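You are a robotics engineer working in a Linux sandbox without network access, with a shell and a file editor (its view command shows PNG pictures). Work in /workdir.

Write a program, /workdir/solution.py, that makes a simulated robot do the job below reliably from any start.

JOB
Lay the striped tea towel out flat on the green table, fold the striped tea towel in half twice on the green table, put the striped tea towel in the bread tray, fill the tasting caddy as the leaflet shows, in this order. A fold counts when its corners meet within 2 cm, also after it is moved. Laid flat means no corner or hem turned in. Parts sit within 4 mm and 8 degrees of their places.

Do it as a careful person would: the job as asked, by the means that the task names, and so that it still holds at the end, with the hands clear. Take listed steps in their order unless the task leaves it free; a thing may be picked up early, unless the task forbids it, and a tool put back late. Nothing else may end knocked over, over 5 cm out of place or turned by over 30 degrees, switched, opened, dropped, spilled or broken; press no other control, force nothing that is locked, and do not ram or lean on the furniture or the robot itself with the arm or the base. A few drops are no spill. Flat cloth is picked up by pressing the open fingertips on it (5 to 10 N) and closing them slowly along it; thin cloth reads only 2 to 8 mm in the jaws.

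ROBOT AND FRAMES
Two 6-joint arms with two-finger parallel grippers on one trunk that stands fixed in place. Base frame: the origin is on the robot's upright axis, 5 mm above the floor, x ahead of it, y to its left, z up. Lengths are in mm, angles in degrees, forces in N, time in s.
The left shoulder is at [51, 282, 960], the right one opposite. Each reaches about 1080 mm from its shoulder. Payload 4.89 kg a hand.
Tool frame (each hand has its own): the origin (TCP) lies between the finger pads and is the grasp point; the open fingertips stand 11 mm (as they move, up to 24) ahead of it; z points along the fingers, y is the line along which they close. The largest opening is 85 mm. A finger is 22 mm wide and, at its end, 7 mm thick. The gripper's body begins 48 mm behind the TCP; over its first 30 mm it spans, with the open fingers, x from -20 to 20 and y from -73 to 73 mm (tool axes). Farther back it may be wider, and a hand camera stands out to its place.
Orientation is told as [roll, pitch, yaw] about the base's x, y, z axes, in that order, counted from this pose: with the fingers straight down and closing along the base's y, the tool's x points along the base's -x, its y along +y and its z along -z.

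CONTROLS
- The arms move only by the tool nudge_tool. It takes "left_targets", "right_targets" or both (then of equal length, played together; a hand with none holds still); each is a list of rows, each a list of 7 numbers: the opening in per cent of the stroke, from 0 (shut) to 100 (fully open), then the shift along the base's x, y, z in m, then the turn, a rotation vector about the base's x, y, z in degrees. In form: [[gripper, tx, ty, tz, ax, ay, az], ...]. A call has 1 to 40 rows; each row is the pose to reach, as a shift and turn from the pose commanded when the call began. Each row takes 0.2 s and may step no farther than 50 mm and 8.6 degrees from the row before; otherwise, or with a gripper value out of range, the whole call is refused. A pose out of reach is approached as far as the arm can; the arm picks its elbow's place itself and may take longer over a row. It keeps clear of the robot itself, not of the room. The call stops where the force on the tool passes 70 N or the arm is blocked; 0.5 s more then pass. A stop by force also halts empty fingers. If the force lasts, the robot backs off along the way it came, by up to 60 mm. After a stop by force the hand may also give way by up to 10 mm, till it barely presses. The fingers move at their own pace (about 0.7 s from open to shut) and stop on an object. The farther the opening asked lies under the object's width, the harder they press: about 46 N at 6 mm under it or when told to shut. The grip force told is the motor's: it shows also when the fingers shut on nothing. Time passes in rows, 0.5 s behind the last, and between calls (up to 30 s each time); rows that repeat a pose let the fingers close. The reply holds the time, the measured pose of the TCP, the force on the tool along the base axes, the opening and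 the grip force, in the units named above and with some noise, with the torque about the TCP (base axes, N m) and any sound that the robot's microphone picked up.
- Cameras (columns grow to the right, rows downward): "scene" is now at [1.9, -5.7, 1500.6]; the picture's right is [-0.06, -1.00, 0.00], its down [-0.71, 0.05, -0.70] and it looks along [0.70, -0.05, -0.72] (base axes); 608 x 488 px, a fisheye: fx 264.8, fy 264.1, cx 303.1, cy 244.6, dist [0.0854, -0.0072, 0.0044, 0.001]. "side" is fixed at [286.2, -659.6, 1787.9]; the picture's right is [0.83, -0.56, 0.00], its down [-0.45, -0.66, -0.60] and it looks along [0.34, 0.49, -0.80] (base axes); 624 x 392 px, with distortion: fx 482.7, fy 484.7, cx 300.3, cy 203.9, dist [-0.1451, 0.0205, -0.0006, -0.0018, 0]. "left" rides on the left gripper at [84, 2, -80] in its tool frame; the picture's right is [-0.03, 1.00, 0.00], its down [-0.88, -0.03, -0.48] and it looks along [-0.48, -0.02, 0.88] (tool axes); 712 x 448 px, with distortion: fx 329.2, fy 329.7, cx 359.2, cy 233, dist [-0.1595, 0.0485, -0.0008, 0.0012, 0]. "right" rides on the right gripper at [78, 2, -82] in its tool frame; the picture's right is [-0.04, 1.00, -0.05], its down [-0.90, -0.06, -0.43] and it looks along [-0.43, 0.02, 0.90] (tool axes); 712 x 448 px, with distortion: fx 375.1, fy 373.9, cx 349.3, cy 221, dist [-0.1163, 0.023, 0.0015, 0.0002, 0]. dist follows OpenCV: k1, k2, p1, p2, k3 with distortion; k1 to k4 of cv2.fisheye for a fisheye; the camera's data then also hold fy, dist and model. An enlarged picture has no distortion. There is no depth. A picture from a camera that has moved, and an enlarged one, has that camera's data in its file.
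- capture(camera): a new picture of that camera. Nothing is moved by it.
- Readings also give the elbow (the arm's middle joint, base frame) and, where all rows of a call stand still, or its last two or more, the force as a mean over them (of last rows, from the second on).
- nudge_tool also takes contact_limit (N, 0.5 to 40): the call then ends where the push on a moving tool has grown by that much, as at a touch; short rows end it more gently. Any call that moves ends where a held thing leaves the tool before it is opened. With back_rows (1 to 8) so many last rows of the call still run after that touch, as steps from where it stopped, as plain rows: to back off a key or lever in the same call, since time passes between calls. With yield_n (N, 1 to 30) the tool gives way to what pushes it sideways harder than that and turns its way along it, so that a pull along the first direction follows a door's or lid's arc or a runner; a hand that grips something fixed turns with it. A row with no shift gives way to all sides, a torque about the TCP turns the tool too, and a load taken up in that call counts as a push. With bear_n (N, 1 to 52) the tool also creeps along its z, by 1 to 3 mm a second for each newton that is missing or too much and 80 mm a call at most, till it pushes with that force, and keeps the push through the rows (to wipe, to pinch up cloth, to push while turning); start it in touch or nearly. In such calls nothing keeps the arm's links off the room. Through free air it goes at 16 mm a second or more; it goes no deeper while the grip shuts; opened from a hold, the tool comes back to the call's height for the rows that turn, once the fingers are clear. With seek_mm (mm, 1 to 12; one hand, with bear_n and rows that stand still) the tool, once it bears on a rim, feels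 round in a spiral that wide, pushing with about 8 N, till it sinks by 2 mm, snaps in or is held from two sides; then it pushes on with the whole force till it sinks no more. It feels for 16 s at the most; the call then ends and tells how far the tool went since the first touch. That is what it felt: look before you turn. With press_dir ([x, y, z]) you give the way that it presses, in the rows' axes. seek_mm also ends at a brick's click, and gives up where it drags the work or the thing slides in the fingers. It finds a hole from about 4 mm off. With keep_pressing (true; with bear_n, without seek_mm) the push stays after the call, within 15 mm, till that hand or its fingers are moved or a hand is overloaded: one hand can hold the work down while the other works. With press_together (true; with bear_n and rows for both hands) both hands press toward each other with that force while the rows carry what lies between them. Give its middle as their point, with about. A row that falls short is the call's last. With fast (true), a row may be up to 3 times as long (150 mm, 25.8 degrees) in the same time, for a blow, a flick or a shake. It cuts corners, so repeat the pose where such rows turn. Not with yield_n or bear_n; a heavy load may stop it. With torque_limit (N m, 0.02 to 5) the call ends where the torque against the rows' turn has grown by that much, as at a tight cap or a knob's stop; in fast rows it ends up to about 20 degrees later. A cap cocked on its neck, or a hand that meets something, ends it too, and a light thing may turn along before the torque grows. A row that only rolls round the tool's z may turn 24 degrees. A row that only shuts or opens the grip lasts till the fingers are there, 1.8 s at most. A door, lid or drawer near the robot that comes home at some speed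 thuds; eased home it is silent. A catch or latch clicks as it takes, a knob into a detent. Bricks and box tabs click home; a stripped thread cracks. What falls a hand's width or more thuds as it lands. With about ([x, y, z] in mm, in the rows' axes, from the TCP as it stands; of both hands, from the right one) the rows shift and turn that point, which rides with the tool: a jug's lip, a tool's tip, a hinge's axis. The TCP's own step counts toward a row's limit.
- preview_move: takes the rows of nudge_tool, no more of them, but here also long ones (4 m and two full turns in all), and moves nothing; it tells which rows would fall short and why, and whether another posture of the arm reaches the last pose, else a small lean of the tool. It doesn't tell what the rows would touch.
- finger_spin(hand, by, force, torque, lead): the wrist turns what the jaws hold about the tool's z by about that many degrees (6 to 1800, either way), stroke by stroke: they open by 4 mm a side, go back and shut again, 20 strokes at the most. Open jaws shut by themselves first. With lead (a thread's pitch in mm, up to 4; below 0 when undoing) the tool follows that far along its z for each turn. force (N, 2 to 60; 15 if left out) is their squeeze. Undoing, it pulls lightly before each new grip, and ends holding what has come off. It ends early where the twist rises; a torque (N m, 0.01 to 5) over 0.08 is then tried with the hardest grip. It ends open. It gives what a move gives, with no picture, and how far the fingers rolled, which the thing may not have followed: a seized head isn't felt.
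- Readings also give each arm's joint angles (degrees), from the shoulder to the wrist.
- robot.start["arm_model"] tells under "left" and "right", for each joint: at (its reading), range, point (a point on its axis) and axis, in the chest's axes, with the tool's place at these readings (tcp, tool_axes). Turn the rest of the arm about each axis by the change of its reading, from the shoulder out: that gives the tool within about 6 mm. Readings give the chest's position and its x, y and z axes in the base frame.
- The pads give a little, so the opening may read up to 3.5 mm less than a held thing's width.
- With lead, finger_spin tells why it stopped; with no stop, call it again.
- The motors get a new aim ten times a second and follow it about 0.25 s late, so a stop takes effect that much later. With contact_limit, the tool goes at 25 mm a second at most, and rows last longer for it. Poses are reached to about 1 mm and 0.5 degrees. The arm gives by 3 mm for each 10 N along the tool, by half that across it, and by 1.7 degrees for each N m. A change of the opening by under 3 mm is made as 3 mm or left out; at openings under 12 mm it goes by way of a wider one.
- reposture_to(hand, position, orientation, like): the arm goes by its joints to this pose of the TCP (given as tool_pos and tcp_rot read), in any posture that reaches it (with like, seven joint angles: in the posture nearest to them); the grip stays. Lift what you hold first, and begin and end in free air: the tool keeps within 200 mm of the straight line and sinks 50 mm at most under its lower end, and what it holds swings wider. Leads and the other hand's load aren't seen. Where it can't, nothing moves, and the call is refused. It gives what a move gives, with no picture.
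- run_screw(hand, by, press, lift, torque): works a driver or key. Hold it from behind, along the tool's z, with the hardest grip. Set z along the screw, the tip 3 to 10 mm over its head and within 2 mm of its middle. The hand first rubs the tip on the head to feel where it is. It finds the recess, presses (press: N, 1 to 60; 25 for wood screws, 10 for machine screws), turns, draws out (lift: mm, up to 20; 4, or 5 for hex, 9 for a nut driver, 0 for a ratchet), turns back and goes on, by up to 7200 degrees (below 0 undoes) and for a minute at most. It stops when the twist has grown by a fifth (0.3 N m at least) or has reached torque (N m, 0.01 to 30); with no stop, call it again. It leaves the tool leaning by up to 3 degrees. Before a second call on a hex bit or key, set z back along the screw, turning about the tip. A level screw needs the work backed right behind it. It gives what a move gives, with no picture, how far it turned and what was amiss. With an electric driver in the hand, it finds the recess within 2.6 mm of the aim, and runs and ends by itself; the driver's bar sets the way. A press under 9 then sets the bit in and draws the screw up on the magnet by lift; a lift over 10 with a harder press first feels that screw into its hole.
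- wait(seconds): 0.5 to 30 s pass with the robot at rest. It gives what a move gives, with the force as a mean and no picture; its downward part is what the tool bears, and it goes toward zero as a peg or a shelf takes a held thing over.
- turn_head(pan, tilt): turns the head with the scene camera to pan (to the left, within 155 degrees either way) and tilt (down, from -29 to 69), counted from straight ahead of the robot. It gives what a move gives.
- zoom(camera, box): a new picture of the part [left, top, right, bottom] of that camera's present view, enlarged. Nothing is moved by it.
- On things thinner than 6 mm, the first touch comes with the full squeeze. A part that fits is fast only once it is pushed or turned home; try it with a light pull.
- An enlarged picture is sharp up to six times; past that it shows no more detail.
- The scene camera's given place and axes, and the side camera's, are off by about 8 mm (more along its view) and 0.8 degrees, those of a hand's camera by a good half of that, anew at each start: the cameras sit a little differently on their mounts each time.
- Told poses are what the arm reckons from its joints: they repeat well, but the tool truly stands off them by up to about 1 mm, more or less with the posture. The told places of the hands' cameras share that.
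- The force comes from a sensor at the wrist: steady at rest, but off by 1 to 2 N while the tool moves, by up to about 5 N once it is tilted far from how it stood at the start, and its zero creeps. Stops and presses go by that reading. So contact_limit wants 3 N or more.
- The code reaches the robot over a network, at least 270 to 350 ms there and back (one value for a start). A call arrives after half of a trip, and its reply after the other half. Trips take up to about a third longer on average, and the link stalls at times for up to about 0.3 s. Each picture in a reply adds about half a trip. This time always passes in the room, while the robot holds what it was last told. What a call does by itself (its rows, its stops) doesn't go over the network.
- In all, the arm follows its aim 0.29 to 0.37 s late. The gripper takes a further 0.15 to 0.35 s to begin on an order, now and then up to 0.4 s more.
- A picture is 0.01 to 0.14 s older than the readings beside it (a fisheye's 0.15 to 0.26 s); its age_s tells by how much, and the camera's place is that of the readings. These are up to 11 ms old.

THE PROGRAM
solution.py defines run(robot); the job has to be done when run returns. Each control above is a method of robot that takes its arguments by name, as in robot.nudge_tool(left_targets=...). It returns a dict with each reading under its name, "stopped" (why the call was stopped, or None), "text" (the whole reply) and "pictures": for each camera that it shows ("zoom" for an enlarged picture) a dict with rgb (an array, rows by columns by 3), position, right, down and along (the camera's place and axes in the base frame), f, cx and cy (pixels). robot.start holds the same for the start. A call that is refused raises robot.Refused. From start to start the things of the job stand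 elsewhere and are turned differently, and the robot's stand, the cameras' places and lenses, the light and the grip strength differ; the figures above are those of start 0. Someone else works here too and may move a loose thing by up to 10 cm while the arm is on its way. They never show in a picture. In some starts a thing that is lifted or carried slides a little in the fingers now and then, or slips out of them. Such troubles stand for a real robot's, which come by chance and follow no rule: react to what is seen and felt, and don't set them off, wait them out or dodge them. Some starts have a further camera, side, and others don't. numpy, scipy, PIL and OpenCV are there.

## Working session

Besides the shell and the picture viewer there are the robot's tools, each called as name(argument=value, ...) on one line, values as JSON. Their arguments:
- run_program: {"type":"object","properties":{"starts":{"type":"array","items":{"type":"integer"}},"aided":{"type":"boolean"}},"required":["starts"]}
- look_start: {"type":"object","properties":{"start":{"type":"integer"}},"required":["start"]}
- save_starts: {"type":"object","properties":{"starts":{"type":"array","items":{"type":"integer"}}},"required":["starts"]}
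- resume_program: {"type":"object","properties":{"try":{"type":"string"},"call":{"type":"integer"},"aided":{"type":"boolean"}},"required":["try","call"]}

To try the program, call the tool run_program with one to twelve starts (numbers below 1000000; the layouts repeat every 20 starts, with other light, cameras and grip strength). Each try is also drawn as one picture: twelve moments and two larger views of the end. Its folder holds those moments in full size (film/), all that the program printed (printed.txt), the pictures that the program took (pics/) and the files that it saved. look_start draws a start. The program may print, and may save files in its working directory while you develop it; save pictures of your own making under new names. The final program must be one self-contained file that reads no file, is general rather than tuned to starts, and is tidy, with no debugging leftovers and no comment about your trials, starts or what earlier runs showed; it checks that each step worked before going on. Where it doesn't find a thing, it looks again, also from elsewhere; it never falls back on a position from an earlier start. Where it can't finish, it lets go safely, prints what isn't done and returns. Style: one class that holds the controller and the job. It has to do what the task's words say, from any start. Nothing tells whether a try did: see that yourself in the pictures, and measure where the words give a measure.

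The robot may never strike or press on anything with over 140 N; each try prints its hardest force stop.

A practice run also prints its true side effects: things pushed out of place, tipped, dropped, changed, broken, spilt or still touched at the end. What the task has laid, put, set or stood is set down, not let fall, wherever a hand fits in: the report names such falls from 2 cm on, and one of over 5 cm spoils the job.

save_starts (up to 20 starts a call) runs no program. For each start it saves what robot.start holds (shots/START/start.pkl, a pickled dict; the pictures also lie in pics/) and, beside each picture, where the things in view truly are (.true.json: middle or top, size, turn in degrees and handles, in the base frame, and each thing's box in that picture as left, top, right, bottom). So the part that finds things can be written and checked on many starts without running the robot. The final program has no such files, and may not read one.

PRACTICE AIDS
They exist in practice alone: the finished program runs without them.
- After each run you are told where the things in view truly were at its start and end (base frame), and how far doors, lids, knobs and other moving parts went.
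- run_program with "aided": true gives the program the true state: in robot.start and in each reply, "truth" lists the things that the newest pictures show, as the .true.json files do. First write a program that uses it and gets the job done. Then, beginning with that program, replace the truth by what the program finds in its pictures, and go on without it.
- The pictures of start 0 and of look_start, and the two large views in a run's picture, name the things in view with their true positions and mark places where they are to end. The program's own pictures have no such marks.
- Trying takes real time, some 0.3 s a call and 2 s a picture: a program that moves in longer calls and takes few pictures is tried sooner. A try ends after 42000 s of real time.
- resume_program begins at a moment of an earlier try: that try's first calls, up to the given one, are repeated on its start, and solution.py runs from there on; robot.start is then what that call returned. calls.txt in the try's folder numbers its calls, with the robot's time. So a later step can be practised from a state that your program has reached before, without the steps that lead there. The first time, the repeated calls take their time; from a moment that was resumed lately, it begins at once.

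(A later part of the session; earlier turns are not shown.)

View /workdir/runs/066_start99/film.png

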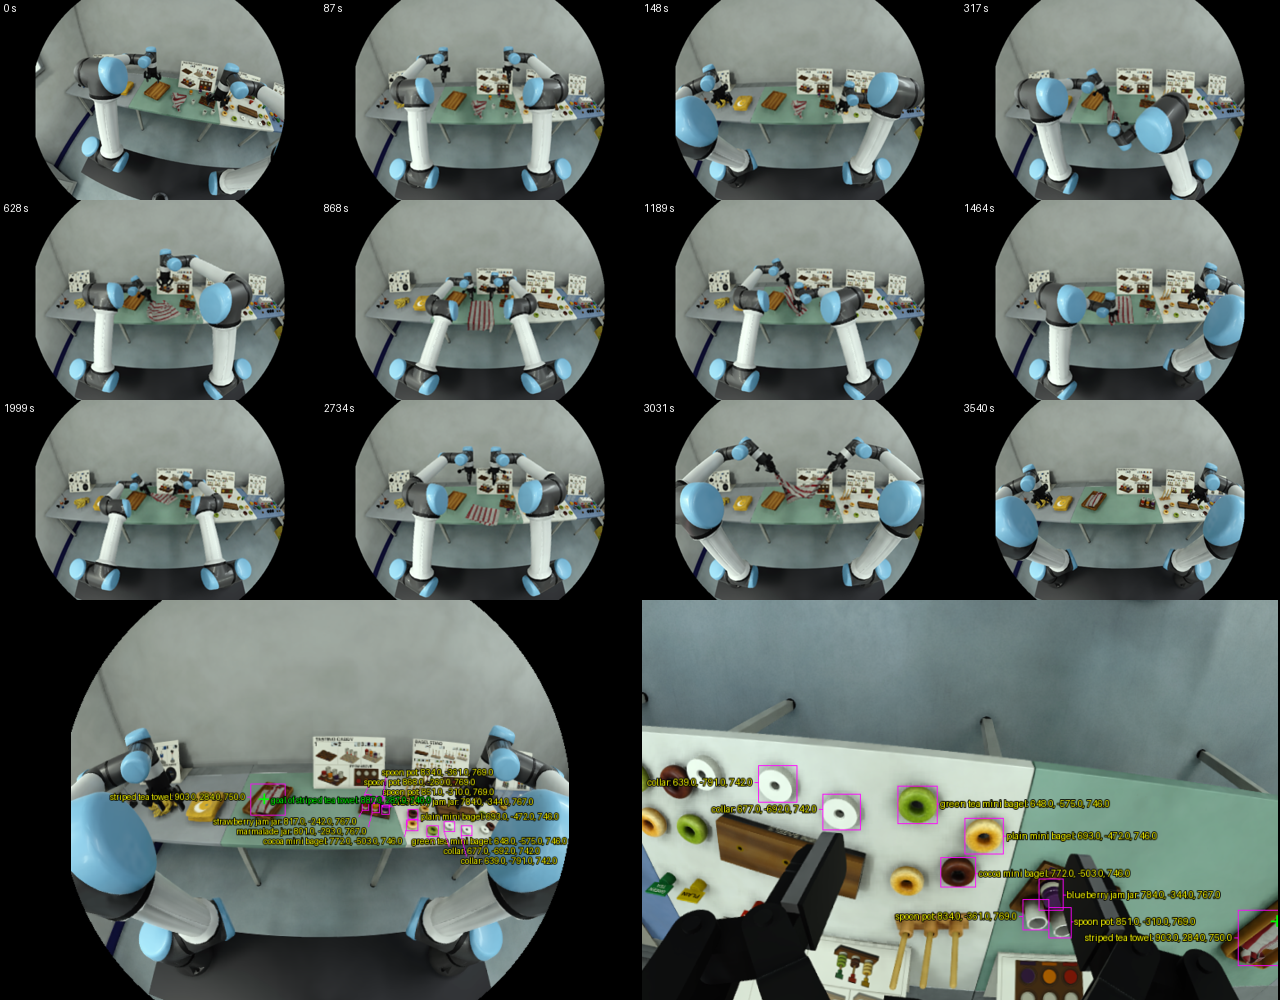

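```bash
cd /workdir && cat src/r_towel.py
```

```text
    # ------------------------------------------------------------ making room

    def lane(self):
        """How far to the left the caddy ends, and the tray begins and ends."""
        left = self.on_table(self.cells)[..., 1]
        return left[self.under_caddy()].max(), left[self.covers(*self.tray)].min(), left[self.covers(*self.tray)].max()

    def plan_bed(self):
        """Choose the strip of table between tray and caddy on which the towel is to lie: its middle and depth."""
        caddy, tray, _ = self.lane()
        self.bed = max((tray + caddy) / 2, caddy + TOWEL_WIDTH / 2 + np.clip(tray - caddy - TOWEL_WIDTH - 30, 30, 90))
        depth, left = np.moveaxis(self.on_table(self.cells), -1, 0)
        strip = (abs(left - self.bed) < TOWEL_WIDTH / 2 + 5) & (depth > 100)
        self.bed_depth = depth[strip & ((self.leaflet > 0) | ~self.top)].min()

    def shift_tray(self):
        """Where the bed is too narrow, draw the tray a little to the left by its rim; tell whether that was done."""
        caddy, tray, end = self.lane()
        shift = min(TOWEL_WIDTH + 80 - (tray - caddy), self.breadth / 2 + 5 - end, self.tray_leeway)
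        if shift < 10:
            return False
        middle, angle, *sides = self.tray
        way, axes = heading(self.ahead + 90), attitude(self.ahead)
        rim = middle + way / np.max(2 * abs(placed(way, 0.0, -angle)) / sides)
        self.swing("left", self.fingertips(rim - 55 * way, 130, axes, 0.0), settle=1)
        if not self.things_moved([self.look("left")]):
            self.tray_leeway -= shift
            if self.move({"left": [self.fingertips(rim - 55 * way, height, axes, 0.0) for height in (45, 16)]}):
                self.move({"left": [self.fingertips(rim + (shift - back) * way, 16, axes, 0.0) for back in (24, 24, 34)]},
                          speed=50)
        return True

    def clear_bed(self, towel):
        """Set aside the parts that stand where the towel is to be spread; tell whether there were any."""
        heap = np.zeros(self.top.shape)
        heap[self.cell_of(cloth_points(towel, 12))] = 45
        left = self.on_table(self.cells)[..., 1]
        usable = (shrink(self.top, 36 / CELL) & (left < self.bed)
                  & (np.linalg.norm(self.cells - self.arm["right"]["base"][:2], axis=-1) < 900))
        moved = False
        if self.stand_up(heap):
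            return True
        for part in sorted(self.parts, key=lambda p: abs(self.on_table(p["place"])[1] - self.bed)):
            aside = abs(left - self.bed) - TOWEL_WIDTH / 2 - (95 if part["kind"] == "pot" else 70)
            room = self.room_map(np.maximum(self.relief(self.others(part)), heap))[0]
            merit = np.where(usable & (room > 34), np.minimum(room, 48) - 0.01 * room + np.minimum(aside, 15), -1e3)
            goal = np.unravel_index(merit.argmax(), merit.shape)
            now = aside[self.cell_of(part["place"])]
            if now < 0 and merit[goal] > -500 and aside[goal] > now + 14:
                moved = True
                if not self.carry_part(part, self.cells[goal], extra=heap):
                    break
        return moved

    def make_room(self):
        """Move aside what leaves the towel too little room, and look at the things again after that."""
        for _ in range(6):
            self.plan_bed()
            if not (self.shift_tray() or self.clear_bed(self.read_towel(self.bed_views()))):
                return
            self.see_things()

    # ------------------------------------------------------------ seeing the towel

    def bed_views(self, depth=210.0):
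        """Look down on the bed from both its sides."""
        middle = self.spot(depth, self.bed)
        self.travel({hand: (*self.vantage(hand, middle, self.ahead - SIDE[hand] * 90, 390, 0, 26)[:2], 14.0)
                     for hand in HANDS}, settle=2)
        return [self.look(hand) for hand in HANDS]

    def read_towel(self, views):
        """The towel as 1 mm maps of its cloth, its stripes and their parallax, and the tips of its outline."""
        low = self.spot(240, self.bed) - 330
        points = grid(low, low + 659.5)
        bare, covered = self.bare_cells(views, points, NAP)
        free = (self.top & ~grow(self.relief(self.parts) > 0, 1))[self.cell_of(points)]
        images, seen = zip(*(sample(view, at(points, self.floor + NAP)) for view in views))
        reds = [is_red(shades(image) - view["table"]) for image, view in zip(images, views)]
        red = np.average(reds, axis=0, weights=np.array(seen) + 1e-3)
        pieces = blobs(grow(shrink(covered & ~bare & free, 3), 3), 3000)
        mask = max(pieces, key=lambda piece: red[piece].sum(), default=red < 0)
        mask = ndimage.binary_fill_holes(mask | stripe_hull(mask, red > 0.6, self.on_table(points)[..., 0]))
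        red = (red * mask).astype(np.float32)
        return {"low": low, "mask": mask, "red": red, "parallax": (reds[0] ^ reds[-1]) & mask, "views": views,
                "tips": read_tips(mask, red, low) if pieces else []}

    def see_towel(self, depth=210.0):
        """Look at the towel with both hands, and make room again if things have been moved."""
        views = self.bed_views(depth)
        if self.things_moved(views):
            self.see_things()
            self.make_room()
            views = self.bed_views(depth)
        for elsewhere in (100.0, 320.0, None):
            towel = self.read_towel(views)
            if towel["red"].sum() > 1000:
                return towel
            if elsewhere is None:
                raise Trouble("the towel was not found")
            views = self.bed_views(elsewhere)

    def corners_of(self, towel):
        """The corners of the towel's outline: near left, near right, far right, far left."""
        corners = towel["low"] + quadrangle(towel["mask"])
        return np.array(sorted(corners, key=lambda p: (bearing(p - corners.mean(axis=0)) - self.ahead - 90) % 360))

    def spread_corners(self, towel):
        """The spread towel's corners; those that droop over the table's edge are put where they would lie flat."""
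        corners = self.corners_of(towel)
        lengths, widths = side_lengths(corners)
        if self.on_table(corners)[:, 0].min() < 2:
            length = max(*lengths, TOWEL_SHAPE * widths.mean())
            corners[:2] = [far + length * unit(near - far) for near, far in zip(corners, corners[[3, 2]])]
        return corners

    # ------------------------------------------------------------ laying the towel flat

    def abreast(self, hand, depth, height, span, lean=(0.0, 0.0)):
        """The hold of one of two hands that are side by side over the bed; they lean ahead and toward each other."""
        return np.array([*self.spot(depth, self.bed + SIDE[hand] * span / 2), height, self.ahead + self.facing[hand],
                         *placed([lean[0], -SIDE[hand] * lean[1]], 0.0, self.ahead)])

    def draw(self, *stages, **options):
        """Lead the hands that hold the cloth through stages, as abreast takes them; tell whether they kept it."""
        hands = self.holders()
        if hands:
            self.lead({hand: [self.abreast(hand, *stage) for stage in stages] for hand in hands}, **options)
        return bool(hands) and self.holders() == hands

    def lift_abreast(self, keeper):
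        """Lift the towel and bring the hands side by side; the one that kept its hold turns along with the cloth."""
        self.facing[keeper] = SIDE[keeper] * 100
        tracks = {hand: [raised(self.hold(hand), max(120 - self.hold(hand)[2], 0))] for hand in HANDS}
        middle, line = (tracks["left"][0] + tracks["right"][0])[:2] / 2, (tracks["left"][0] - tracks["right"][0])[:2]
        for share, hand in itertools.product(np.linspace(0.25, 1, 4), HANDS):
            span = min(np.linalg.norm(line), WIDEST) - 25
            hold = tracks[hand][0] + share * (self.abreast(hand, 70, HIGH, span, (0, 40)) - tracks[hand][0])
            hold[:2] = (middle + share * (self.spot(70, self.bed) - middle)
                        + SIDE[hand] * span / 2 * heading(bearing(line) + share * wrap(self.ahead + 90 - bearing(line))))
            tracks[hand].append(hold)
        self.lead(tracks, speed=180, settle=2)

    def stretch(self):
        """Draw the hands apart until the cloth is taut, though not along a whole diagonal; tell their distance."""
        if len(self.holders()) < 2 or not self.draw((70, HIGH, WIDEST, (0, 40)), speed=15, contact_limit=3.5):
            return 0.0
        self.debug("taut", dist(*(self.hold(hand)[:2] for hand in HANDS)) - 8, [self.gap(hand) for hand in HANDS])
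        return dist(*(self.hold(hand)[:2] for hand in HANDS)) - 8

    def pull_over_edge(self, span, depth, height):
        """Let the towel hang before the table and draw it on over the edge, which smooths it, up to a depth."""
        return (self.draw(*[(*stage, span, (0, 40)) for stage in ((70, HIGH), (-70, HIGH - 30), (-60, 150))], speed=160)
                and self.draw((30, 110, min(span, 370), (0, 35)), (depth - 30, 70, min(span, 330), (0, 30)),
                              (depth, height, min(span, 300), (0, 25)), speed=120))

    def trail(self, hand):
        """Let the towel hang from one hand and lower it away from the robot, so that its lowest corner trails."""
        hold, self.facing[hand] = self.hold(hand), -SIDE[hand] * 90
        self.retire(OTHER[hand])
        self.lead({hand: [np.r_[self.spot(77, self.on_table(hold)[1]), raised(hold, 200)[2:]]]}, speed=150)
        return (self.draw((100, 520, 0), (20, 520, -70), speed=160, settle=4) and self.debug("hang") is None
                and self.draw((340, 170, 240, (0, 25)), speed=120))

    def lay_out(self, left, right):
        """Take the near hem by its faces, turn the towel over and draw it on over the table's edge.

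        The edge scrapes open the corners that are turned under.
        """
        along, width = unit(left - right), dist(left, right)
        self.rub({hand: [corner - 65 * across(along) - SIDE[hand] * 45 * along,
                         self.spot(65 - OVERHANG + 2, self.bed + SIDE[hand] * (width / 2 - 45))]
                  for hand, corner in zip(HANDS, (left, right))})
        self.debug("over")
        span = max(width - 80, 190)
        up, down = ([(depth, height, span, (lean, 0)) for depth, height, lean in stages] for stages in (
            [(60, 70, 45), (130, 290, 25), (70, HIGH, 0)],
            [(-70, HIGH - 30, 0), (-50, 90, 0), (40, 45, -16), (290, 35, -35), (300, 8, -35)]))
        if not self.take_overhang({hand: self.bed + SIDE[hand] * span / 2 for hand in HANDS}):
            self.let_go(HANDS)
        elif self.draw(*up, speed=130, settle=3) and self.debug("hang") is None and self.draw(*down, speed=130, settle=1):
            self.let_go(HANDS, 22.0)
        self.put_down()

    def haul_in(self, towel):
        """Draw the towel by its far end onto the table if it hangs over the edge; tell how it lies then."""
        depth, left = self.on_table(cloth_points(towel)).T
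        far = np.percentile(depth, 99)
        shift = min(min(self.bed_depth - 6, TOWEL_LENGTH + 20) - far, 140)
        row = left[abs(depth - far + 70) < 10]
        if depth.min() > 3 or shift < 12 or len(row) < 20 * 170:
            return towel
        self.rub({hand: [self.spot(far - 70 + way, row.mean() + SIDE[hand] * 72) for way in (0, shift)] for hand in HANDS})
        return self.see_towel()

    def near_hem(self, towel):
        """The left and the right corner of a short hem that lies open toward the robot, or None."""
        depth = self.on_table(grid(towel["low"], towel["low"] + 659.5))[..., 0]
        end = towel["mask"] & (depth < depth[towel["mask"]].min(initial=999) + 150)
        if end.sum() < 20000:
            return None
        left, right = self.corners_of({**towel, "mask": blobs(end)[0]})[:2]
        along, inward = unit(right - left), across(unit(right - left))
        outside, inside = (along_line(towel, "mask", left + way * inward, right + way * inward)[1].mean()
                           for way in (-14, 14))
        red = along_line(towel, "red", left + 30 * inward - 8 * along, right + 30 * inward + 8 * along)[1]
        stripes = ndimage.label(ndimage.uniform_filter1d(red, 5) > 0.3)[1]
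        self.debug("hem?", dist(left, right), inward @ heading(self.ahead), outside, inside, stripes)
        is_open = (0.8 < dist(left, right) / TOWEL_WIDTH < 1.15 and inward @ heading(self.ahead) > 0.8
                   and outside < 0.08 and inside > 0.75 and 5 <= stripes <= 7)
        return (left, right) if is_open else None

    def tip_slide(self, hand, tip, overhang):
        """The slide that brings a tip over the table's edge, and where along that; None if the hand has no room."""
        spot = tip["point"] + (overhang + 19) * heading(tip["inward"])
        spin = np.clip(wrap(self.ahead - tip["inward"]), -50, 50)
        left = np.clip(self.on_table(spot)[1], self.bed - 110, self.bed + 110)
        goal = self.spot(-overhang, left) + (overhang + 19) * heading(tip["inward"] + spin)
        other, room = self.balls(OTHER[hand], *self.aim[OTHER[hand]], 0.0), self.room_map(self.relief(self.parts))
        for lean in (0, 8, 16, 24, 32):
            start = np.array([*spot, 0, self.ahead - SIDE[hand] * 90 - spin, *lean * heading(self.outward(hand, spot))])
            poses = [self.waypoint(start + [0, 0, up, turned, 0, 0], 24.0) for up in (2, 130) for turned in (0, spin)]
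            if (self.slack(hand, *poses[0][:2]) > 8 and self.clearance(room, self.balls(hand, *poses[0])) > 2
                    and (not self.holders() or min(ball_gap(self.balls(hand, *pose), other) for pose in poses) > 12)):
                return (start, goal, spin, 24.0), left
        return None

    def take_tip(self, choices):
        """Grip, at the table's edge, the first tip of some (hand, tip) that its hand can get at; tell that hand.

        The hand's camera is put on the side of the short hem, so that the wrist can follow that hem later.
        """
        for hand, tip in choices:
            plan = self.tip_slide(hand, tip, TIP_OVERHANGS[self.misses % len(TIP_OVERHANGS)])
            if plan:
                if not self.holders():
                    self.retire(OTHER[hand])
                facing = np.copysign(90, wrap(tip["inward"] - tip["short"]))
                taken = self.slide(hand, *plan[0]) and self.take_overhang({hand: plan[1]}, facing)
                self.misses = 0 if taken else self.misses + 1
                return hand if taken else None
        return None

    def fetch_corner(self, hand, beside):
        """Let the free hand try for the clearest corner, by choice the one beside the held one.

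        Tell whether there is a need for that: there is none where a whole hem lies open.
        """
        held = self.hold(OTHER[hand])[:2]

        def merit(tip):
            if not beside:
                return tip["likeness"] - self.on_table(tip["point"])[0] / 250
            return (tip["likeness"] + 0.2 * unit(held - tip["point"]) @ heading(tip["short"])
                    - min(abs(dist(held, tip["point"]) - 245), 90) / 600)

        for _ in TIP_OVERHANGS:
            over = self.vantage(hand, self.spot(110, self.bed + SIDE[hand] * 30), self.ahead, 390, 0, 10)
            self.travel({hand: (*over[:2], 24.0)}, settle=2)
            towel = self.read_towel([self.look(hand)])
            if self.near_hem(towel):
                return False
            tips = [tip for tip in sorted(towel["tips"], key=merit, reverse=True)
                    if (held - tip["point"]) @ heading(self.ahead) > 100 and abs(wrap(tip["inward"] - self.ahead)) < 75]
            misses = self.misses
            if not self.holders() or self.take_tip([(hand, tip) for tip in tips]) or self.misses == misses:
                break
        return True

    def put_down(self):
        """Lower whatever cloth is held onto the bed and let it go."""
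        holds = {hand: self.hold(hand) for hand in self.holders()}
        if any(hold[2] > 100 or self.on_table(hold)[0] < 0 for hold in holds.values()):
            for hand in set(HANDS) - set(holds):
                self.retire(hand)
            span = min(dist(*(self.hold(hand)[:2] for hand in HANDS)), 200) * (len(holds) - 1)
            self.draw((80, HIGH, span), (300, 20, span), speed=150)
        elif any(hold[2] > 25 for hold in holds.values()):
            self.lead({hand: [raised(hold, 15 - hold[2])] for hand, hold in holds.items()}, speed=100)
        if holds:
            self.let_go(holds)

    def unfurl(self, towel):
        """Work from any tip to the corners of a short hem, and lay the towel down with the other one in front.

        Hung from one hand, the towel's lowest point is a corner. Spread between two hands, further
        corners hang free. The hand with the fewer layers in it keeps its hold.
        """
        tips = sorted(towel["tips"], key=lambda tip: abs(wrap(tip["inward"] - self.ahead)) / 150 - tip["likeness"])
        keeper = self.take_tip([(HANDS[int(self.on_table(tip["point"])[1] < self.bed)], tip) for tip in tips])
        drawn_on = False
        for _ in range(7):
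            if not (keeper and self.has_cloth(keeper) and (drawn_on or self.trail(keeper))
                    and self.fetch_corner(OTHER[keeper], drawn_on) and (drawn_on or len(self.holders()) == 2)):
                break
            drawn_on = len(self.holders()) == 2
            if drawn_on:
                self.lift_abreast(keeper)
                span = self.stretch()
                wide = span > TOWEL_WIDTH + 15
                depth, height = (300, 60) if wide else (min(self.bed_depth - 35, TOWEL_LENGTH - 10), 15)
                if not span or not self.pull_over_edge(span, depth, height):
                    break
                if self.gap(OTHER[keeper]) < self.gap(keeper) + 0.6:
                    keeper = OTHER[keeper]
                if wide:
                    self.lead({OTHER[keeper]: [self.abreast(OTHER[keeper], 320, 20, 160, (0, 25))]}, speed=100)
                self.let_go([OTHER[keeper]])
        self.put_down()

    def square(self, towel):
        """Centre the spread towel on the bed and tug it along its shorter diagonal until it is smooth and square."""
        for attempt in range(4):
            corners = self.spread_corners(towel)
            off, middle, length = skew(corners), corners.mean(axis=0), side_lengths(corners)[0].max()
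            if attempt and abs(off) < 0.8 and self.on_table(corners)[:, 0].max() < self.bed_depth - 3:
                break
            goal = self.spot(min(length / 2 + 20, self.bed_depth - length / 2 - 12), self.bed)
            spin = wrap(self.ahead - bearing(corners[2:].mean(axis=0) - middle) + off / 2)
            ends = corners[[3, 1] if off < 0 else [0, 2]] - middle
            stretch = min((5 if attempt else 12) + 4 * abs(off), 32)
            self.rub({hand: [middle + end - 70 * unit(end),
                             *(placed(end + (way - 70) * unit(end), goal, spin) for way in (0, stretch / 2))]
                      for hand, end in zip(HANDS, ends)})
            towel = self.see_towel()
        return towel

    def is_spread(self, towel, leeway):
        """Whether the towel lies lengthways, smooth and with all of its size."""
        lengths, widths = side_lengths(self.corners_of(towel))
        bump = cv2.blur(towel["parallax"].astype(np.float32), (15, 95)).max()
        self.debug("spread?", lengths, widths, skew(self.corners_of(towel)), bump, leeway)
        return (min(lengths) > (1 - 0.07 * leeway) * TOWEL_LENGTH and min(widths) > (1 - 0.08 * leeway) * TOWEL_WIDTH
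                and abs(sum(lengths) / sum(widths) - TOWEL_SHAPE) < 0.075 * leeway and bump < 0.45 * leeway)

    def corner_fault(self, towel, corner, hem, side):
        """How far a corner is cut off by a flap or curled up, as 1 where that begins to matter."""
        strip = grid((-30, 5), (30, 45)) @ [hem, side] + corner
        free = (self.top & ~grow(self.relief(self.parts) > 0, 1))[self.cell_of(strip)]
        reach = np.array([np.cumprod((free & ~bare)[:, ::-1], axis=1).sum(axis=1) * covered.all(axis=1)
                          for bare, covered in (self.bare_cells([view], strip, NAP) for view in towel["views"])])
        parallax = np.percentile(np.ptp(reach, axis=0) * (reach.min(axis=0) > 5), 85)
        missing = np.linalg.norm(cloth_points(towel) - corner, axis=1).min()
        angle = min((tip["angle"] for tip in towel["tips"] if dist(tip["point"], corner) < 40), default=180)
        self.debug("corner", missing, angle, parallax)
        return max((missing + 0.4 * (angle - 95)) / 20, parallax / 16.5)

    def open_corners(self, towel, corners):
        """Stroke those of some (corner, hem, side) outward that do not lie flat; tell how the towel lies then."""
        faulty = [corner for corner in corners if self.corner_fault(towel, *corner) > 1]
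        for corner in faulty:
            self.sweep(*corner)
        return self.see_towel() if faulty else towel

    def lay_flat(self, folded):
        """Spread the towel on the bed and tell how it lies. Curled corners lie flattest with the curl downward."""
        turns, vain = 0, 2 * folded
        for _ in range(20):
            towel = self.draw_clear(self.haul_in(self.see_towel()))
            if self.is_spread(towel, 1.6):
                squared = self.square(towel)
                towel = self.open_corners(squared, with_hems(self.corners_of(squared)))
                if towel is not squared:
                    towel = self.square(towel)
                leeway, vain = 1 + 0.1 * max(turns - 2, 0), 0
                faults = [self.corner_fault(towel, *corner) for corner in with_hems(self.corners_of(towel))]
                if self.is_spread(towel, leeway) and max(faults) < leeway:
                    return towel
                turns += 1
            elif self.near_hem(towel):
                left, right = self.near_hem(towel)
                corners = np.array([left, right, right + across(right - left), left + across(right - left)])
                towel = self.open_corners(towel, with_hems(corners)[:2])
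            hem = self.near_hem(towel)
            if hem and vain < 2:
                self.lay_out(*hem)
                vain += 1
            else:
                self.unfurl(towel)
                vain = 0
        raise Trouble("the towel does not lie flat")

    def debug(self, *a):
        pass

    def draw_clear(self, towel):
        """Slide the spread towel to the bed's middle if it touches the caddy or a part; tell how it lies then."""
        points = cloth_points(towel)
        things = grow((self.relief(self.parts, tray=False) > 0) & (self.leaflet == 0), 3)
        if not things[self.cell_of(points)].any() or not self.near_hem(towel):
            return towel
        depth, left = self.on_table(points.mean(axis=0))
        self.slide_towel(self.spot(depth, left + 70), self.ahead, self.spot(depth, max(self.bed, left + 20) + 70), 0)
        return self.see_towel()
```

```bash
cd /workdir && cat src/s_fold.py src/z_run.py
```

```text
    # ------------------------------------------------------------ folding

    def halve(self, towel):
        """Lift the towel by its middle line, so that the halves hang together, and draw them onto the table."""
        corners = self.spread_corners(towel)
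        crease = unit(corners[0] + corners[3] - corners[1] - corners[2])
        holds = self.plan_pinch([(hem_point(towel, corners.mean(axis=0), way) - 22 * way, bearing(-way))
                                 for way in (crease, -crease)], strict=3)
        if not holds:
            return
        self.hover(holds)
        if self.bare_cells([self.look("left")], cloth_points(towel, 8)[None, ::20], NAP)[0].mean() > 0.05:
            return
        lacking = holds
        for attempt in range(3):
            self.pinch(lacking, PINCH + 5 * attempt)
            self.debug("pinched", [self.gap(hand) for hand in HANDS])
            lacking = {hand: holds[hand] for hand in holds if not self.has_cloth(hand) or self.gap(hand) < 0.9}
            if not lacking:
                break
        left, right = holds["left"][:2], holds["right"][:2]
        middle, spin = (left + right) / 2, wrap(self.ahead + 90 - bearing(left - right))
        hang, before, back = dist(corners[0], corners[3]) / 2, self.spot(-45, self.bed), -heading(self.ahead)
        up = [(middle + share * (before - middle), hang + 50, share * spin, 0 * back) for share in np.linspace(0, 1, 5)]
        down = [(self.spot(depth, self.bed), height, spin, lean * back)
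                for depth, height, lean in ((40, 45, 16), (hang, 22, 40), (hang + 30, 4, 40))]
        if (len(self.holders()) == 2 and self.carry_line(holds, up[0], speed=80, settle=1) and self.debug("up") is None
                and self.carry_line(holds, *up[1:], (before, 70, spin, 0 * back), speed=110, settle=2)
                and self.carry_line(holds, *down, speed=90, settle=1)):
            self.let_go(HANDS, 22.0)
        self.put_down()

    def quarter_turn(self, towel, spin):
        """Turn the folded towel, which lies crossways, where it has the most room; tell how it lies then."""
        room = self.room_map(self.relief(self.parts))[0]
        goal = max((self.spot(160, self.bed + aside) for aside in sorted(range(-40, 41, 5), key=abs)),
                   key=lambda place: min(room[self.cell_of(place)], 200))
        for _ in range(3):
            corners = self.corners_of(towel)
            depth, width = side_lengths(corners).mean(axis=1)
            if depth > width:
                break
            angle = bearing(corners[0] + corners[3] - corners[1] - corners[2]) - 90
            spots = np.outer([1, -1], [np.copysign(depth / 2 - 28, spin), 76])
            strokes = [placed(spots, corners.mean(axis=0), angle),
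                       *(placed(spots, goal, turned) for turned in np.linspace(angle, self.ahead + spin, 6))]
            self.rub(dict(zip(HANDS, np.swapaxes(strokes, 0, 1))), self.ahead + spin - angle)
            towel = self.see_towel(130.0)
        return towel

    def take_end(self, towel, grips, overhang):
        """Slide the near end of the folded towel over the table's edge and grip all its layers.

        Each hand grips at a share of that end, counted from the left. Tell where the near and the far
        corners then lie on the table, the left ones first.
        """
        lengths = side_lengths(self.corners_of(towel))[0]
        for attempt in range(7):
            corners = self.on_table(self.corners_of(towel))
            fars = corners[[3, 2]]
            nears = np.array([far + length * unit(near - far) for near, far, length in zip(corners, fars, lengths)])
            near, far = nears.mean(axis=0), fars.mean(axis=0)
            self.debug("ends", nears.ravel(), fars.ravel())
            if max(abs(near[0] + overhang), abs(bearing(far - near))) > 3 + attempt:
                self.slide_towel(self.spot(*(near + far) / 2), self.ahead + bearing(far - near),
                                 self.spot(lengths.mean() / 2 - overhang, self.bed), -bearing(far - near))
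            elif self.take_overhang({hand: np.interp(share, [0, 1], nears[:, 1]) for hand, share in grips.items()}):
                self.debug("pinched", [self.gap(hand) for hand in grips])
                return nears, fars
            else:
                self.let_go(grips)
            towel = self.see_towel(130.0)
        raise Trouble("the folded towel could not be gripped")

    def hem_shift(self, view, left, right):
        """How far beyond its former corners a view shows the left part of the far hem."""
        along = unit(right - left)
        bare = self.bare_cells([view], left + grid((-15, 10), (30, 60)) @ [across(along), along], NAP)[0]
        return max(np.median(np.argmax(bare, axis=1)) - 15, 0)

    def turn_over(self, towel):
        """Take the near end of the once folded towel and lay it, in a slack arc, on the far end."""
        tracks, ends, ahead = {}, {}, heading(self.ahead)
        nears, fars = self.take_end(towel, {"left": 0.12, "right": 0.88}, OVERHANG)
        aside = (fars - nears)[:, 1] @ [0.7, 0.3] + 5
        for hand, near, far in zip(HANDS, nears[:, 0], fars[:, 0]):
            start = self.hold(hand)
            depth, left = self.on_table(start)
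            ends[hand] = np.r_[self.spot(far - (depth - near), left + aside), 9, start[3], -EDGE_LEAN * ahead]
            tracks[hand] = [raised(start + share * (ends[hand] - start), rise * (far - near))
                            for share, rise in ((0.15, 0.17), (0.5, 0.35), (0.85, 0.17))]
        self.lead(tracks, speed=70, settle=1)
        slid = self.hem_shift(self.look("left"), *(self.spot(*far) for far in fars))
        self.debug("aloft", slid)
        self.lead({hand: [end + [*slid * ahead, 0, 0, 0, 0]] for hand, end in ends.items()}, speed=70, settle=1)
        self.debug("down", [self.gap(hand) for hand in HANDS])
        self.let_go(HANDS, 22.0)

    def misfit(self, towel, depth, width):
        """By how much the folded towel's outline is off the size that it has where its edges meet."""
        excess = np.sort(cv2.minAreaRect(outline(towel["mask"]))[1]) - [depth, width]
        self.debug("folded", excess, depth, width)
        return abs(excess).max()

    def fold_twice(self, towel, tolerance):
        """Halve the towel's length, then its width; tell how it lies then, or None if its edges do not meet."""
        length, width = side_lengths(self.spread_corners(towel)).mean(axis=1)
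        for _ in range(3):
            self.halve(towel)
            towel = self.draw_clear(self.see_towel(130.0))
            if not self.is_spread(towel, 1.2):
                break
        if self.misfit(towel, length / 2, width) > tolerance:
            return None
        self.turn_over(self.quarter_turn(towel, -90))
        towel = self.see_towel(130.0)
        return None if self.misfit(towel, width / 2, length / 2) > tolerance else towel

    # ------------------------------------------------------------ into the tray

    def follow_tray(self, view):
        """Find the tray again by its rim, whatever lies in it; tell whether it has moved."""
        signs = np.ones(self.top.shape, np.float32)
        for height in (TRAY_FLOOR, TRAY_HEIGHT):
            image, seen = sample(view, at(self.cells, self.floor + height))
            tint = shades(image) - view["table"]
            signs = np.minimum(signs, seen * (is_wood(tint).astype(np.float32) - is_table(tint)))
        middle, angle, *sides = self.tray
        near, fits = np.linalg.norm(self.cells - middle, axis=-1) < 120, []
        for spin in range(-30, 31, 2):
            shape = np.all(2 * abs(placed(grid((-200, -200), (201, 201), CELL), 0.0, -angle - spin)) < sides, axis=-1)
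            match = near * cv2.filter2D(signs, -1, 2.0 * shape - grow(shape, 5) - shrink(shape, 5))
            fits.append((match.max(), spin, self.cells[np.unravel_index(match.argmax(), match.shape)]))
        clarity, spin, place = max(fits)
        self.debug("rim", clarity, spin, place - middle)
        moved = clarity > 1200 and max(dist(place, middle), 2 * abs(spin)) > 10
        if moved:
            self.tray = (place, angle + spin, *sides)
        return moved

    def put_in_tray(self, towel):
        """Let the folded towel hang beyond the tray and draw it in over the far rim; tell whether it lies inside."""
        nears, fars = self.take_end(self.quarter_turn(towel, 90), {"left": PACKET_GRIP}, OVERHANG + 4)
        self.debug("taken")
        holds, length, way = {"left": self.hold("left")}, (fars - nears)[:, 0].mean(), heading(self.ahead)
        hang, aside, spin = length - OVERHANG, (0.5 - PACKET_GRIP) * dist(*nears), 0.0
        for _ in range(3):
            start = self.hold("left")[:2]
            self.carry_line(holds, (start + 60 * way, 100, spin, EDGE_LEAN * way),
                            (start + 100 * way, hang + 60, spin, 25 * way), speed=80, settle=1)
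            for _ in range(3):
                middle, angle, room, _ = self.tray
                spin = wrap(angle - self.ahead, 180)
                way = heading(self.ahead + spin)
                rim = middle + (room / 2 - 5) * way + aside * across(way)
                end = min(room - 50, (room + length) / 2 - 19)
                self.carry_line(holds, (rim + 45 * way, hang + 60, spin, 25 * way), speed=100, settle=2)
                self.travel({"right": self.vantage("right", middle, self.ahead + 90, 400, -15, 46)}, settle=1)
                if not self.follow_tray(self.look("right")):
                    break
            inward = [(rim - inside * way, height, spin, EDGE_LEAN * way)
                      for inside, height in ((0.25 * hang, 0.8 * hang), (0.7 * hang, 85), (end - 15, 55), (end, 22))]
            kept = (self.has_cloth("left")
                    and self.carry_line(holds, (rim + 45 * way, hang + 4, spin, 25 * way), speed=100, settle=1)
                    and self.carry_line(holds, *inward, speed=70, settle=1))
            if not kept or not self.follow_tray(self.look("right")):
                break
        self.let_go(["left"], 18.0)
        return self.lies_in_tray(length)

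    def cloth_by_tray(self):
        """Look down on the tray; tell the map's cells under the largest piece of cloth in or around it."""
        middle = self.tray[0]
        self.swing("left", self.vantage("left", middle, self.outward("left", middle), 400, 12, 12), settle=1)
        view = self.look("left")
        self.follow_tray(view)
        image, seen = sample(view, at(self.cells, self.floor + TRAY_FLOOR + NAP))
        tint = shades(image) - view["table"]
        near = self.top & ~grow(self.leaflet > 0, 8) & (np.linalg.norm(self.cells - middle, axis=-1) < 330)
        white = seen & near & ~is_wood(tint) & ~is_table(tint)
        return next(iter(blobs(shrink(grow(shrink(white, 2), 7), 5), 300)), np.zeros_like(white))

    def lies_in_tray(self, length):
        """Whether an oblong of cloth of this length shows inside the tray's rim."""
        cloth = self.cloth_by_tray()
        if not cloth.any():
            return False
        seen = CELL * max(cv2.minAreaRect(outline(cloth))[1])
        inside = shrink(self.covers(*self.tray), 2)[cloth].mean()
        self.debug("tray", seen - length, inside)
        return abs(seen - length) < 30 and CELL ** 2 * cloth.sum() > 0.5 * length ** 2 and inside > 0.97

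    def fetch_back(self):
        """Pinch up the towel if it lies in or around the tray, and lay it on the bed."""
        for attempt in range(3):
            depth = ndimage.distance_transform_edt(self.cloth_by_tray())
            places = self.cells[depth > 3][np.argsort(-depth[depth > 3])]
            plans = (self.plan_pinch([(place, self.ahead + 60 * attempt)], ["left"]) for place in places[::40][:15])
            holds = next(filter(None, plans), None)
            if not holds:
                return
            self.hover(holds)
            if self.pinch(holds, PINCH + 10):
                self.facing["left"] = holds["left"][3] - self.ahead
                self.lead({"left": [raised(holds["left"], 350)]}, speed=120)
                self.put_down()
                return
            self.let_go(holds)

    # ------------------------------------------------------------ the caddy

    def see_caddy(self):
        """Look down on the caddy, note where it and the parts stand, and tell the view."""
        for yaw, height in ((0, 310), (40, 340), (-40, 360), (70, 380)):
            middle = self.caddy[:2]
            self.swing("right", self.vantage("right", middle, self.outward("right", middle) + yaw, height, 10), settle=2)
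            view = self.look("right")
            fit, clarity = fit_caddy(view, self.floor, self.caddy)
            self.debug("caddy", fit - self.caddy, clarity)
            if clarity < CADDY_CLARITY or dist(fit[:2], middle) > 3:
                fit = next(iter(self.caddies([view], middle - 230, middle + 230)), None)
            if fit is not None:
                self.caddy = fit
                self.note_parts([view], middle - 260, middle + 260)
                for part in self.parts:
                    if part["foot"]:
                        self.centre(part, view)
                return view
        raise Trouble("the caddy was not found")

    def fill_caddy(self):
        """Stand the pots in the row away from the labels, then each jar by the label of its colour."""
        view = self.see_caddy()
        (*_, facing, _), kinds = read_labels(view, self.floor, self.caddy)
        for _ in range(18):
            sockets = placed(SOCKETS * self.caddy[3], self.caddy[:2], facing + wrap(self.caddy[2] - facing, 180))
            loose, empty = self.parts, []
            for kind, socket in zip(kinds, sockets):
                others = [p for p in loose if p["kind"] != kind or p["fallen"] or dist(p["place"], socket) > 3.5]
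                if len(others) == len(loose):
                    empty.append((kind, socket))
                loose = others
            self.debug("fill", kinds, [min(dist(p["place"], s) for s in sockets) for p in self.parts])
            if not empty:
                return
            kind, socket = empty[0]
            part = min((p for p in loose if p["kind"] == kind), key=lambda p: dist(p["place"], socket), default=None)
            if self.stand_up() or part is None or not self.carry_part(part, socket, SOCKET_FLOOR * self.scale):
                self.see_things()
            self.see_caddy()
        raise Trouble("not all the parts sit in the caddy")

    # ------------------------------------------------------------ the job

    def stow_towel(self):
        """Lay the towel flat, fold it twice and put it in the tray, beginning again where a step fails."""
        for attempt, tolerance in enumerate((12, 13, 16, 30)):
            if self.done == 2:
                self.fetch_back()
            self.done = 0
            towel = self.lay_flat(folded=attempt > 0)
            self.done = 1
            towel = self.fold_twice(towel, tolerance)
            if towel:
                self.done = 2
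                if self.put_in_tray(towel):
                    self.done = 3
                    return
        raise Trouble("the towel does not come to lie as it should")

    def withdraw(self):
        """Set down what is held and take both hands clear."""
        self.put_down()
        for hand in HANDS:
            if self.holds_part(hand):
                self.lower_part(hand)
        self.travel({hand: self.rest(hand) for hand in HANDS})

    def work(self):
        """Do the whole job, or say what is left of it."""
        try:
            self.survey()
            self.make_room()
            self.stow_towel()
            self.fill_caddy()
        except Exception as trouble:
            print(f"Stopped, since {trouble}. Not done: {'; '.join(STEPS[self.done:])}.")
        finally:
            self.withdraw()


def run(robot):
    TeaTable(robot).work()
```

```bash
cd /workdir && cat src/q_cloth.py
```

```text
    # ------------------------------------------------------------ handling cloth
    # A "hold" is the fingertips' x, y and height over the table, the yaw, and the lean as a plane vector.

    def waypoint(self, hold, opening):
        return self.fingertips(hold[:2], hold[2], attitude(hold[3], np.hypot(*hold[4:]), bearing(hold[4:])), opening)

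    def hold(self, hand):
        """The hold that a hand has now."""
        position, axes = self.aim[hand]
        tip = position + tip_reach(self.opening[hand]) * axes[:, 2]
        height = position[2] - self.fingertips(tip, 0.0, axes, self.opening[hand])[0][2]
        lean = np.degrees(np.arccos(min(-axes[2, 2], 1.0))) * unit(axes[:2, 2])
        return np.array([*tip[:2], height, self.wrist_yaw(hand, position, axes), *lean])

    def ease(self, holds, before, ground):
        """Lean the hands, near to what the holds wish, so that they reach and keep off each other and the things."""
        def leant(leans):
            return {hand: np.r_[holds[hand][:4], lean] for hand, lean in zip(holds, leans.reshape(-1, 2))}

        def faults(leans):
            poses = {hand: (*self.aim[hand], self.opening[hand]) for hand in HANDS}
            poses.update({hand: self.waypoint(hold, self.opening[hand]) for hand, hold in leant(leans).items()})
            balls = {hand: self.balls(hand, *poses[hand]) for hand in HANDS}
            short = [22 - ball_gap(*balls.values())]
            for hand in holds:
                bulk = balls[hand][balls[hand][:, 3] > 20]
                short += [2 * (14 - self.slack(hand, *poses[hand][:2])),
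                          10 - (bulk[:, 2] - bulk[:, 3] - self.floor - ground[self.cell_of(bulk)]).min()]
            return np.r_[np.maximum(short, 0), 0.15 * (leans - wish), 0.15 * (leans - start)]

        wish, start = (np.concatenate([source[hand][4:] for hand in holds]) for source in (holds, before))
        return leant(optimize.least_squares(faults, start + 0.1, xtol=1e-3, ftol=1e-3, max_nfev=25).x)

    def lead(self, tracks, **options):
        """Lead the fingertips through equally many holds, over what is in their way; tell whether they got there."""
        ground = cv2.dilate(self.relief(self.parts), disc(30 / CELL))
        ground[self.on_table(self.cells)[..., 0] < -45] = -500
        lowest = 1.25 * cv2.dilate(self.relief(self.parts), disc(18 / CELL))
        last = eased = {hand: self.hold(hand) for hand in tracks}
        paths = {hand: [] for hand in tracks}
        for holds in zip(*tracks.values()):
            change = {hand: np.asarray(hold) - last[hand] for hand, hold in zip(tracks, holds)}
            count = 1 + int(max(max(np.linalg.norm(c[:3]) / 80, abs(c[3]) / 15) for c in change.values()))
            for left in range(count, 0, -1):
                clear = {}
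                for hand in tracks:
                    step = change[hand] / count
                    last = {**last, hand: last[hand] + step}
                    near = last[hand][:2] + np.linspace(-1, left > 1, 17)[:, None] * step[:2]
                    clear[hand] = np.r_[last[hand][:2], max(last[hand][2], *lowest[self.cell_of(near)]), last[hand][3:]]
                eased = self.ease(clear, eased, ground)
                for hand in tracks:
                    paths[hand].append(self.waypoint(eased[hand], self.opening[hand]))
        return self.move(paths, **options) and self.arrived({hand: path[-1] for hand, path in paths.items()})

    def pinch_choices(self, hand, place, yaw, strict, room):
        """The holds in which a hand can pinch at a place, as (cost, hold, balls), the best first."""
        choices = []
        for spin, lean in itertools.product(range(-180, 180, 15), (0, 12, -12, 22, -22, 30, -30, -38)):
            pose = self.fingertips(place, 2.0, attitude(yaw + spin, lean, yaw + spin), PINCH)
            turned = self.wrist_yaw(hand, *pose[:2])
            if self.slack(hand, pose[0] + 50 * UP, pose[1]) > 8 and abs(turned - self.straight(hand, *pose[:2])) < 155:
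                balls = self.balls(hand, *pose)
                free = self.clearance(room, balls)
                if free > 2:
                    cost = strict * abs(wrap(spin, 180)) + 0.05 * abs(spin) + 0.7 * abs(lean) + 3 * max(12 - free, 0)
                    choices.append((cost, np.array([*place, 0.0, turned, *lean * heading(turned)]), balls))
        return sorted(choices, key=lambda choice: choice[0])

    def plan_pinch(self, spots, hands=HANDS, strict=0.3):
        """Hands and holds, in the order of one or two (place, yaw) spots, for pinching there; or None."""
        room, plans = self.room_map(self.relief(self.parts)), []
        for order in itertools.permutations(hands, len(spots)):
            crossed = -sum(SIDE[hand] * self.on_table(place)[1] for hand, (place, _) in zip(order, spots))
            if crossed > 60 and len(spots) > 1:
                continue
            choices = [self.pinch_choices(hand, *spot, strict, room) for hand, spot in zip(order, spots)]
            if len(spots) == 1:
                other = OTHER[order[0]]
                pose = (*self.aim[other], 0.0) if self.has_cloth(other) else self.rest(other)
                choices.append([(0.0, None, self.balls(other, *pose))])
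            for pick in sorted(itertools.product(*choices), key=lambda p: p[0][0] + p[1][0]):
                if ball_gap(pick[0][2], pick[1][2]) > 16:
                    plans.append((pick[0][0] + pick[1][0] + 0.2 * crossed,
                                  {hand: choice[1] for hand, choice in zip(order, pick)}))
                    break
        return min(plans, key=lambda plan: plan[0], default=(0, None))[1]

    def has_cloth(self, hand):
        return self.opening[hand] == 0 and self.gap(hand) > 0.45

    def pinch(self, holds, opening):
        """From above, press the open fingertips on the cloth and close them slowly; tell whether all have hold of it."""
        paths = {hand: [self.waypoint(raised(hold, height), opening) for height in (50, 13)]
                 for hand, hold in holds.items()}
        self.move(paths, speed=120)
        if not self.arrived({hand: path[-1] for hand, path in paths.items()}):
            return False
        openings = [opening] * 7 + [*np.arange(opening, 14, -7.5), 0.0, 0.0]
        self.play({hand: [(*self.aim[hand], width) for width in openings] for hand in holds}, **PRESS)
        return all(self.has_cloth(hand) for hand in holds)

    def let_go(self, hands, opening=PINCH):
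        """Open the fingers and draw them out of the cloth."""
        holds = {hand: self.hold(hand) for hand in hands}
        self.move({hand: [self.waypoint(hold, opening)] for hand, hold in holds.items()}, settle=2)
        self.lead({hand: [hold + [*-share * hold[4:], height, 0, 0, 0] for share, height in ((0.8, 14), (1, 90))]
                   for hand, hold in holds.items()}, speed=80)

    def hover(self, holds):
        """Bring open hands over their holds; a hand with nothing to do rests."""
        goals = {hand: self.rest(hand) for hand in HANDS if not self.has_cloth(hand)}
        for hand, hold in holds.items():
            goals[hand] = self.waypoint(hold + [-10, 35 * SIDE[hand], 125, 0, 0, 0], PINCH)
        self.travel(goals, settle=1)

    def holders(self):
        return [hand for hand in HANDS if self.has_cloth(hand)]

    def take_overhang(self, lefts, facing=None):
        """Grip cloth that stands over the table's near edge by its faces, which leaves no crease."""
        def lower_tip(hand, depth, height, opening):
            axes = attitude(self.ahead + self.facing[hand], EDGE_LEAN, self.ahead)
            upward = axes[:, 1] * np.sign(axes[2, 1])
            tip = at(self.spot(depth, lefts[hand]), self.floor + height)
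            return tip + opening / 2 * upward - tip_reach(opening) * axes[:, 2], axes, opening

        def through(*stages, **options):
            return self.move({hand: [lower_tip(hand, *stage) for stage in stages] for hand in lefts}, **options)

        self.facing.update({hand: facing or -SIDE[hand] * 90 for hand in lefts})
        if not self.travel({hand: lower_tip(hand, -45, 40, 76.0) for hand in lefts}):
            return False
        through((-45, -36, 76.0), (-16, -36, 76.0), speed=120)
        through((-4, -36, 76.0), speed=25, contact_limit=4)
        through((-4, 4, 76.0), speed=60)
        through(*[(-3, 9, opening) for opening in (66.0, 56.0, 46.0, 36.0, 26.0, 16.0, 0.0)], settle=2)
        return all(self.has_cloth(hand) for hand in lefts)

    def carry_line(self, holds, *stages, **options):
        """Lead hands as one through stages of (middle, height, turn from the holds, lean); tell whether all hold on."""
        middle = np.mean([hold[:2] for hold in holds.values()], axis=0)
        self.lead({hand: [np.array([*placed(hold[:2] - middle, place, spin), height, hold[3] + spin, *lean])
                          for place, height, spin, lean in stages] for hand, hold in holds.items()}, **options)
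        return len(self.holders()) == len(holds)

    def poise(self, strokes, openings, spin=0.0):
        """Bring the fingertips just over the starts of strokes, leant to reach their ends; tell if they got there."""
        starts, ends = ({hand: np.array([*strokes[hand][k], height, self.hold(hand)[3] + turned, 0, 0]) for hand in HANDS}
                        for k, height, turned in ((0, 13, -spin / 2), (-1, 50, spin / 2)))
        self.move({hand: [(None, None, openings.get(hand, 0.0))] for hand in HANDS})
        for hand, end in self.ease(ends, ends, np.zeros(self.top.shape)).items():
            starts[hand][4:] = 1.15 * end[4:]
        return self.lead({hand: [raised(hold, 50), hold] for hand, hold in starts.items()}, speed=180)

    def lift_off(self):
        self.move({hand: [(self.aim[hand][0] + 40 * UP, None, None), (self.aim[hand][0] + 60 * UP, None, 14.0)]
                   for hand in HANDS}, speed=120)

    def rub(self, strokes, spin=0.0):
        """Press both hands' shut fingers on the cloth and draw it along strokes of equally many points.

        From the strokes' second point on, the hands turn by spin.
        """
        if self.poise(strokes, {}, spin):
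            legs = np.linalg.norm(np.diff(list(strokes.values()), axis=1), axis=-1).max(axis=0)
            rows = {}
            for hand, stroke in strokes.items():
                steps = np.zeros((len(stroke), 6))
                steps[:, :2], steps[1:, 3] = stroke - stroke[0], np.linspace(0, spin, len(legs))
                parts = [np.linspace(*steps[k:k + 2], 3 + int(leg / max(6, legs.sum() / (35 - 3 * len(legs)))))
                         for k, leg in enumerate(legs)]
                rows[hand] = [self.waypoint(self.hold(hand) + step, 0.0) for step in np.vstack([steps[[0] * 5], *parts])]
            self.play(rows, **PRESS)
        self.lift_off()

    def sweep(self, corner, hem, side):
        """Hold the towel down with one hand, and with the other stroke open a corner that is turned up."""
        hand, holder = HANDS if hem @ heading(self.ahead + 90) < 0 else HANDS[::-1]
        inward = unit(hem + side)
        if self.poise({hand: [corner + 75 * inward], holder: [corner + 190 * hem + 70 * side]}, {holder: 24.0}):
            self.move({holder: [(None, None, None)]}, settle=7, keep_pressing=True, **PRESS)
            self.lead({hand: [np.r_[corner + way * inward, 5, self.hold(hand)[3:]] for way in (75, -10)]}, speed=40)
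        self.lift_off()

    def slide(self, hand, start, goal, spin, opening=85.0):
        """Press open fingertips on the towel at a hold, and slide and turn it; a hand that holds it goes along."""
        if not self.travel({hand: self.waypoint(raised(start, 16), opening)}):
            return False
        for _ in range(3):
            self.move({hand: [(None, None, None)]}, settle=6, **PRESS)
            if self.force(hand)[2] > 6.5:
                break
        shift = goal - start[:2]
        paths = {other: [(self.aim[other][0] + at(shift, 0.0), None, None)] for other in self.holders()}
        end = self.hold(hand) + [*shift, -len(paths), spin, 0, 0]
        self.move({**paths, hand: [self.waypoint(end, opening)]}, speed=50, **({} if paths else PRESS))
        self.move({hand: [(self.aim[hand][0] + 60 * UP, None, None)]}, speed=120)
        return True

    def slide_towel(self, middle, direction, goal, spin):
        """Slide and turn the towel with the left hand's fingertips, set in a line along a direction."""
        outward = self.outward("left", middle)
        yaw = wrap(direction + 90 + spin / 2 - outward, 180) + outward - spin / 2
        self.retire("right")
        self.slide("left", np.array([*middle, 0, yaw, 0, 0]), goal, spin)
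```

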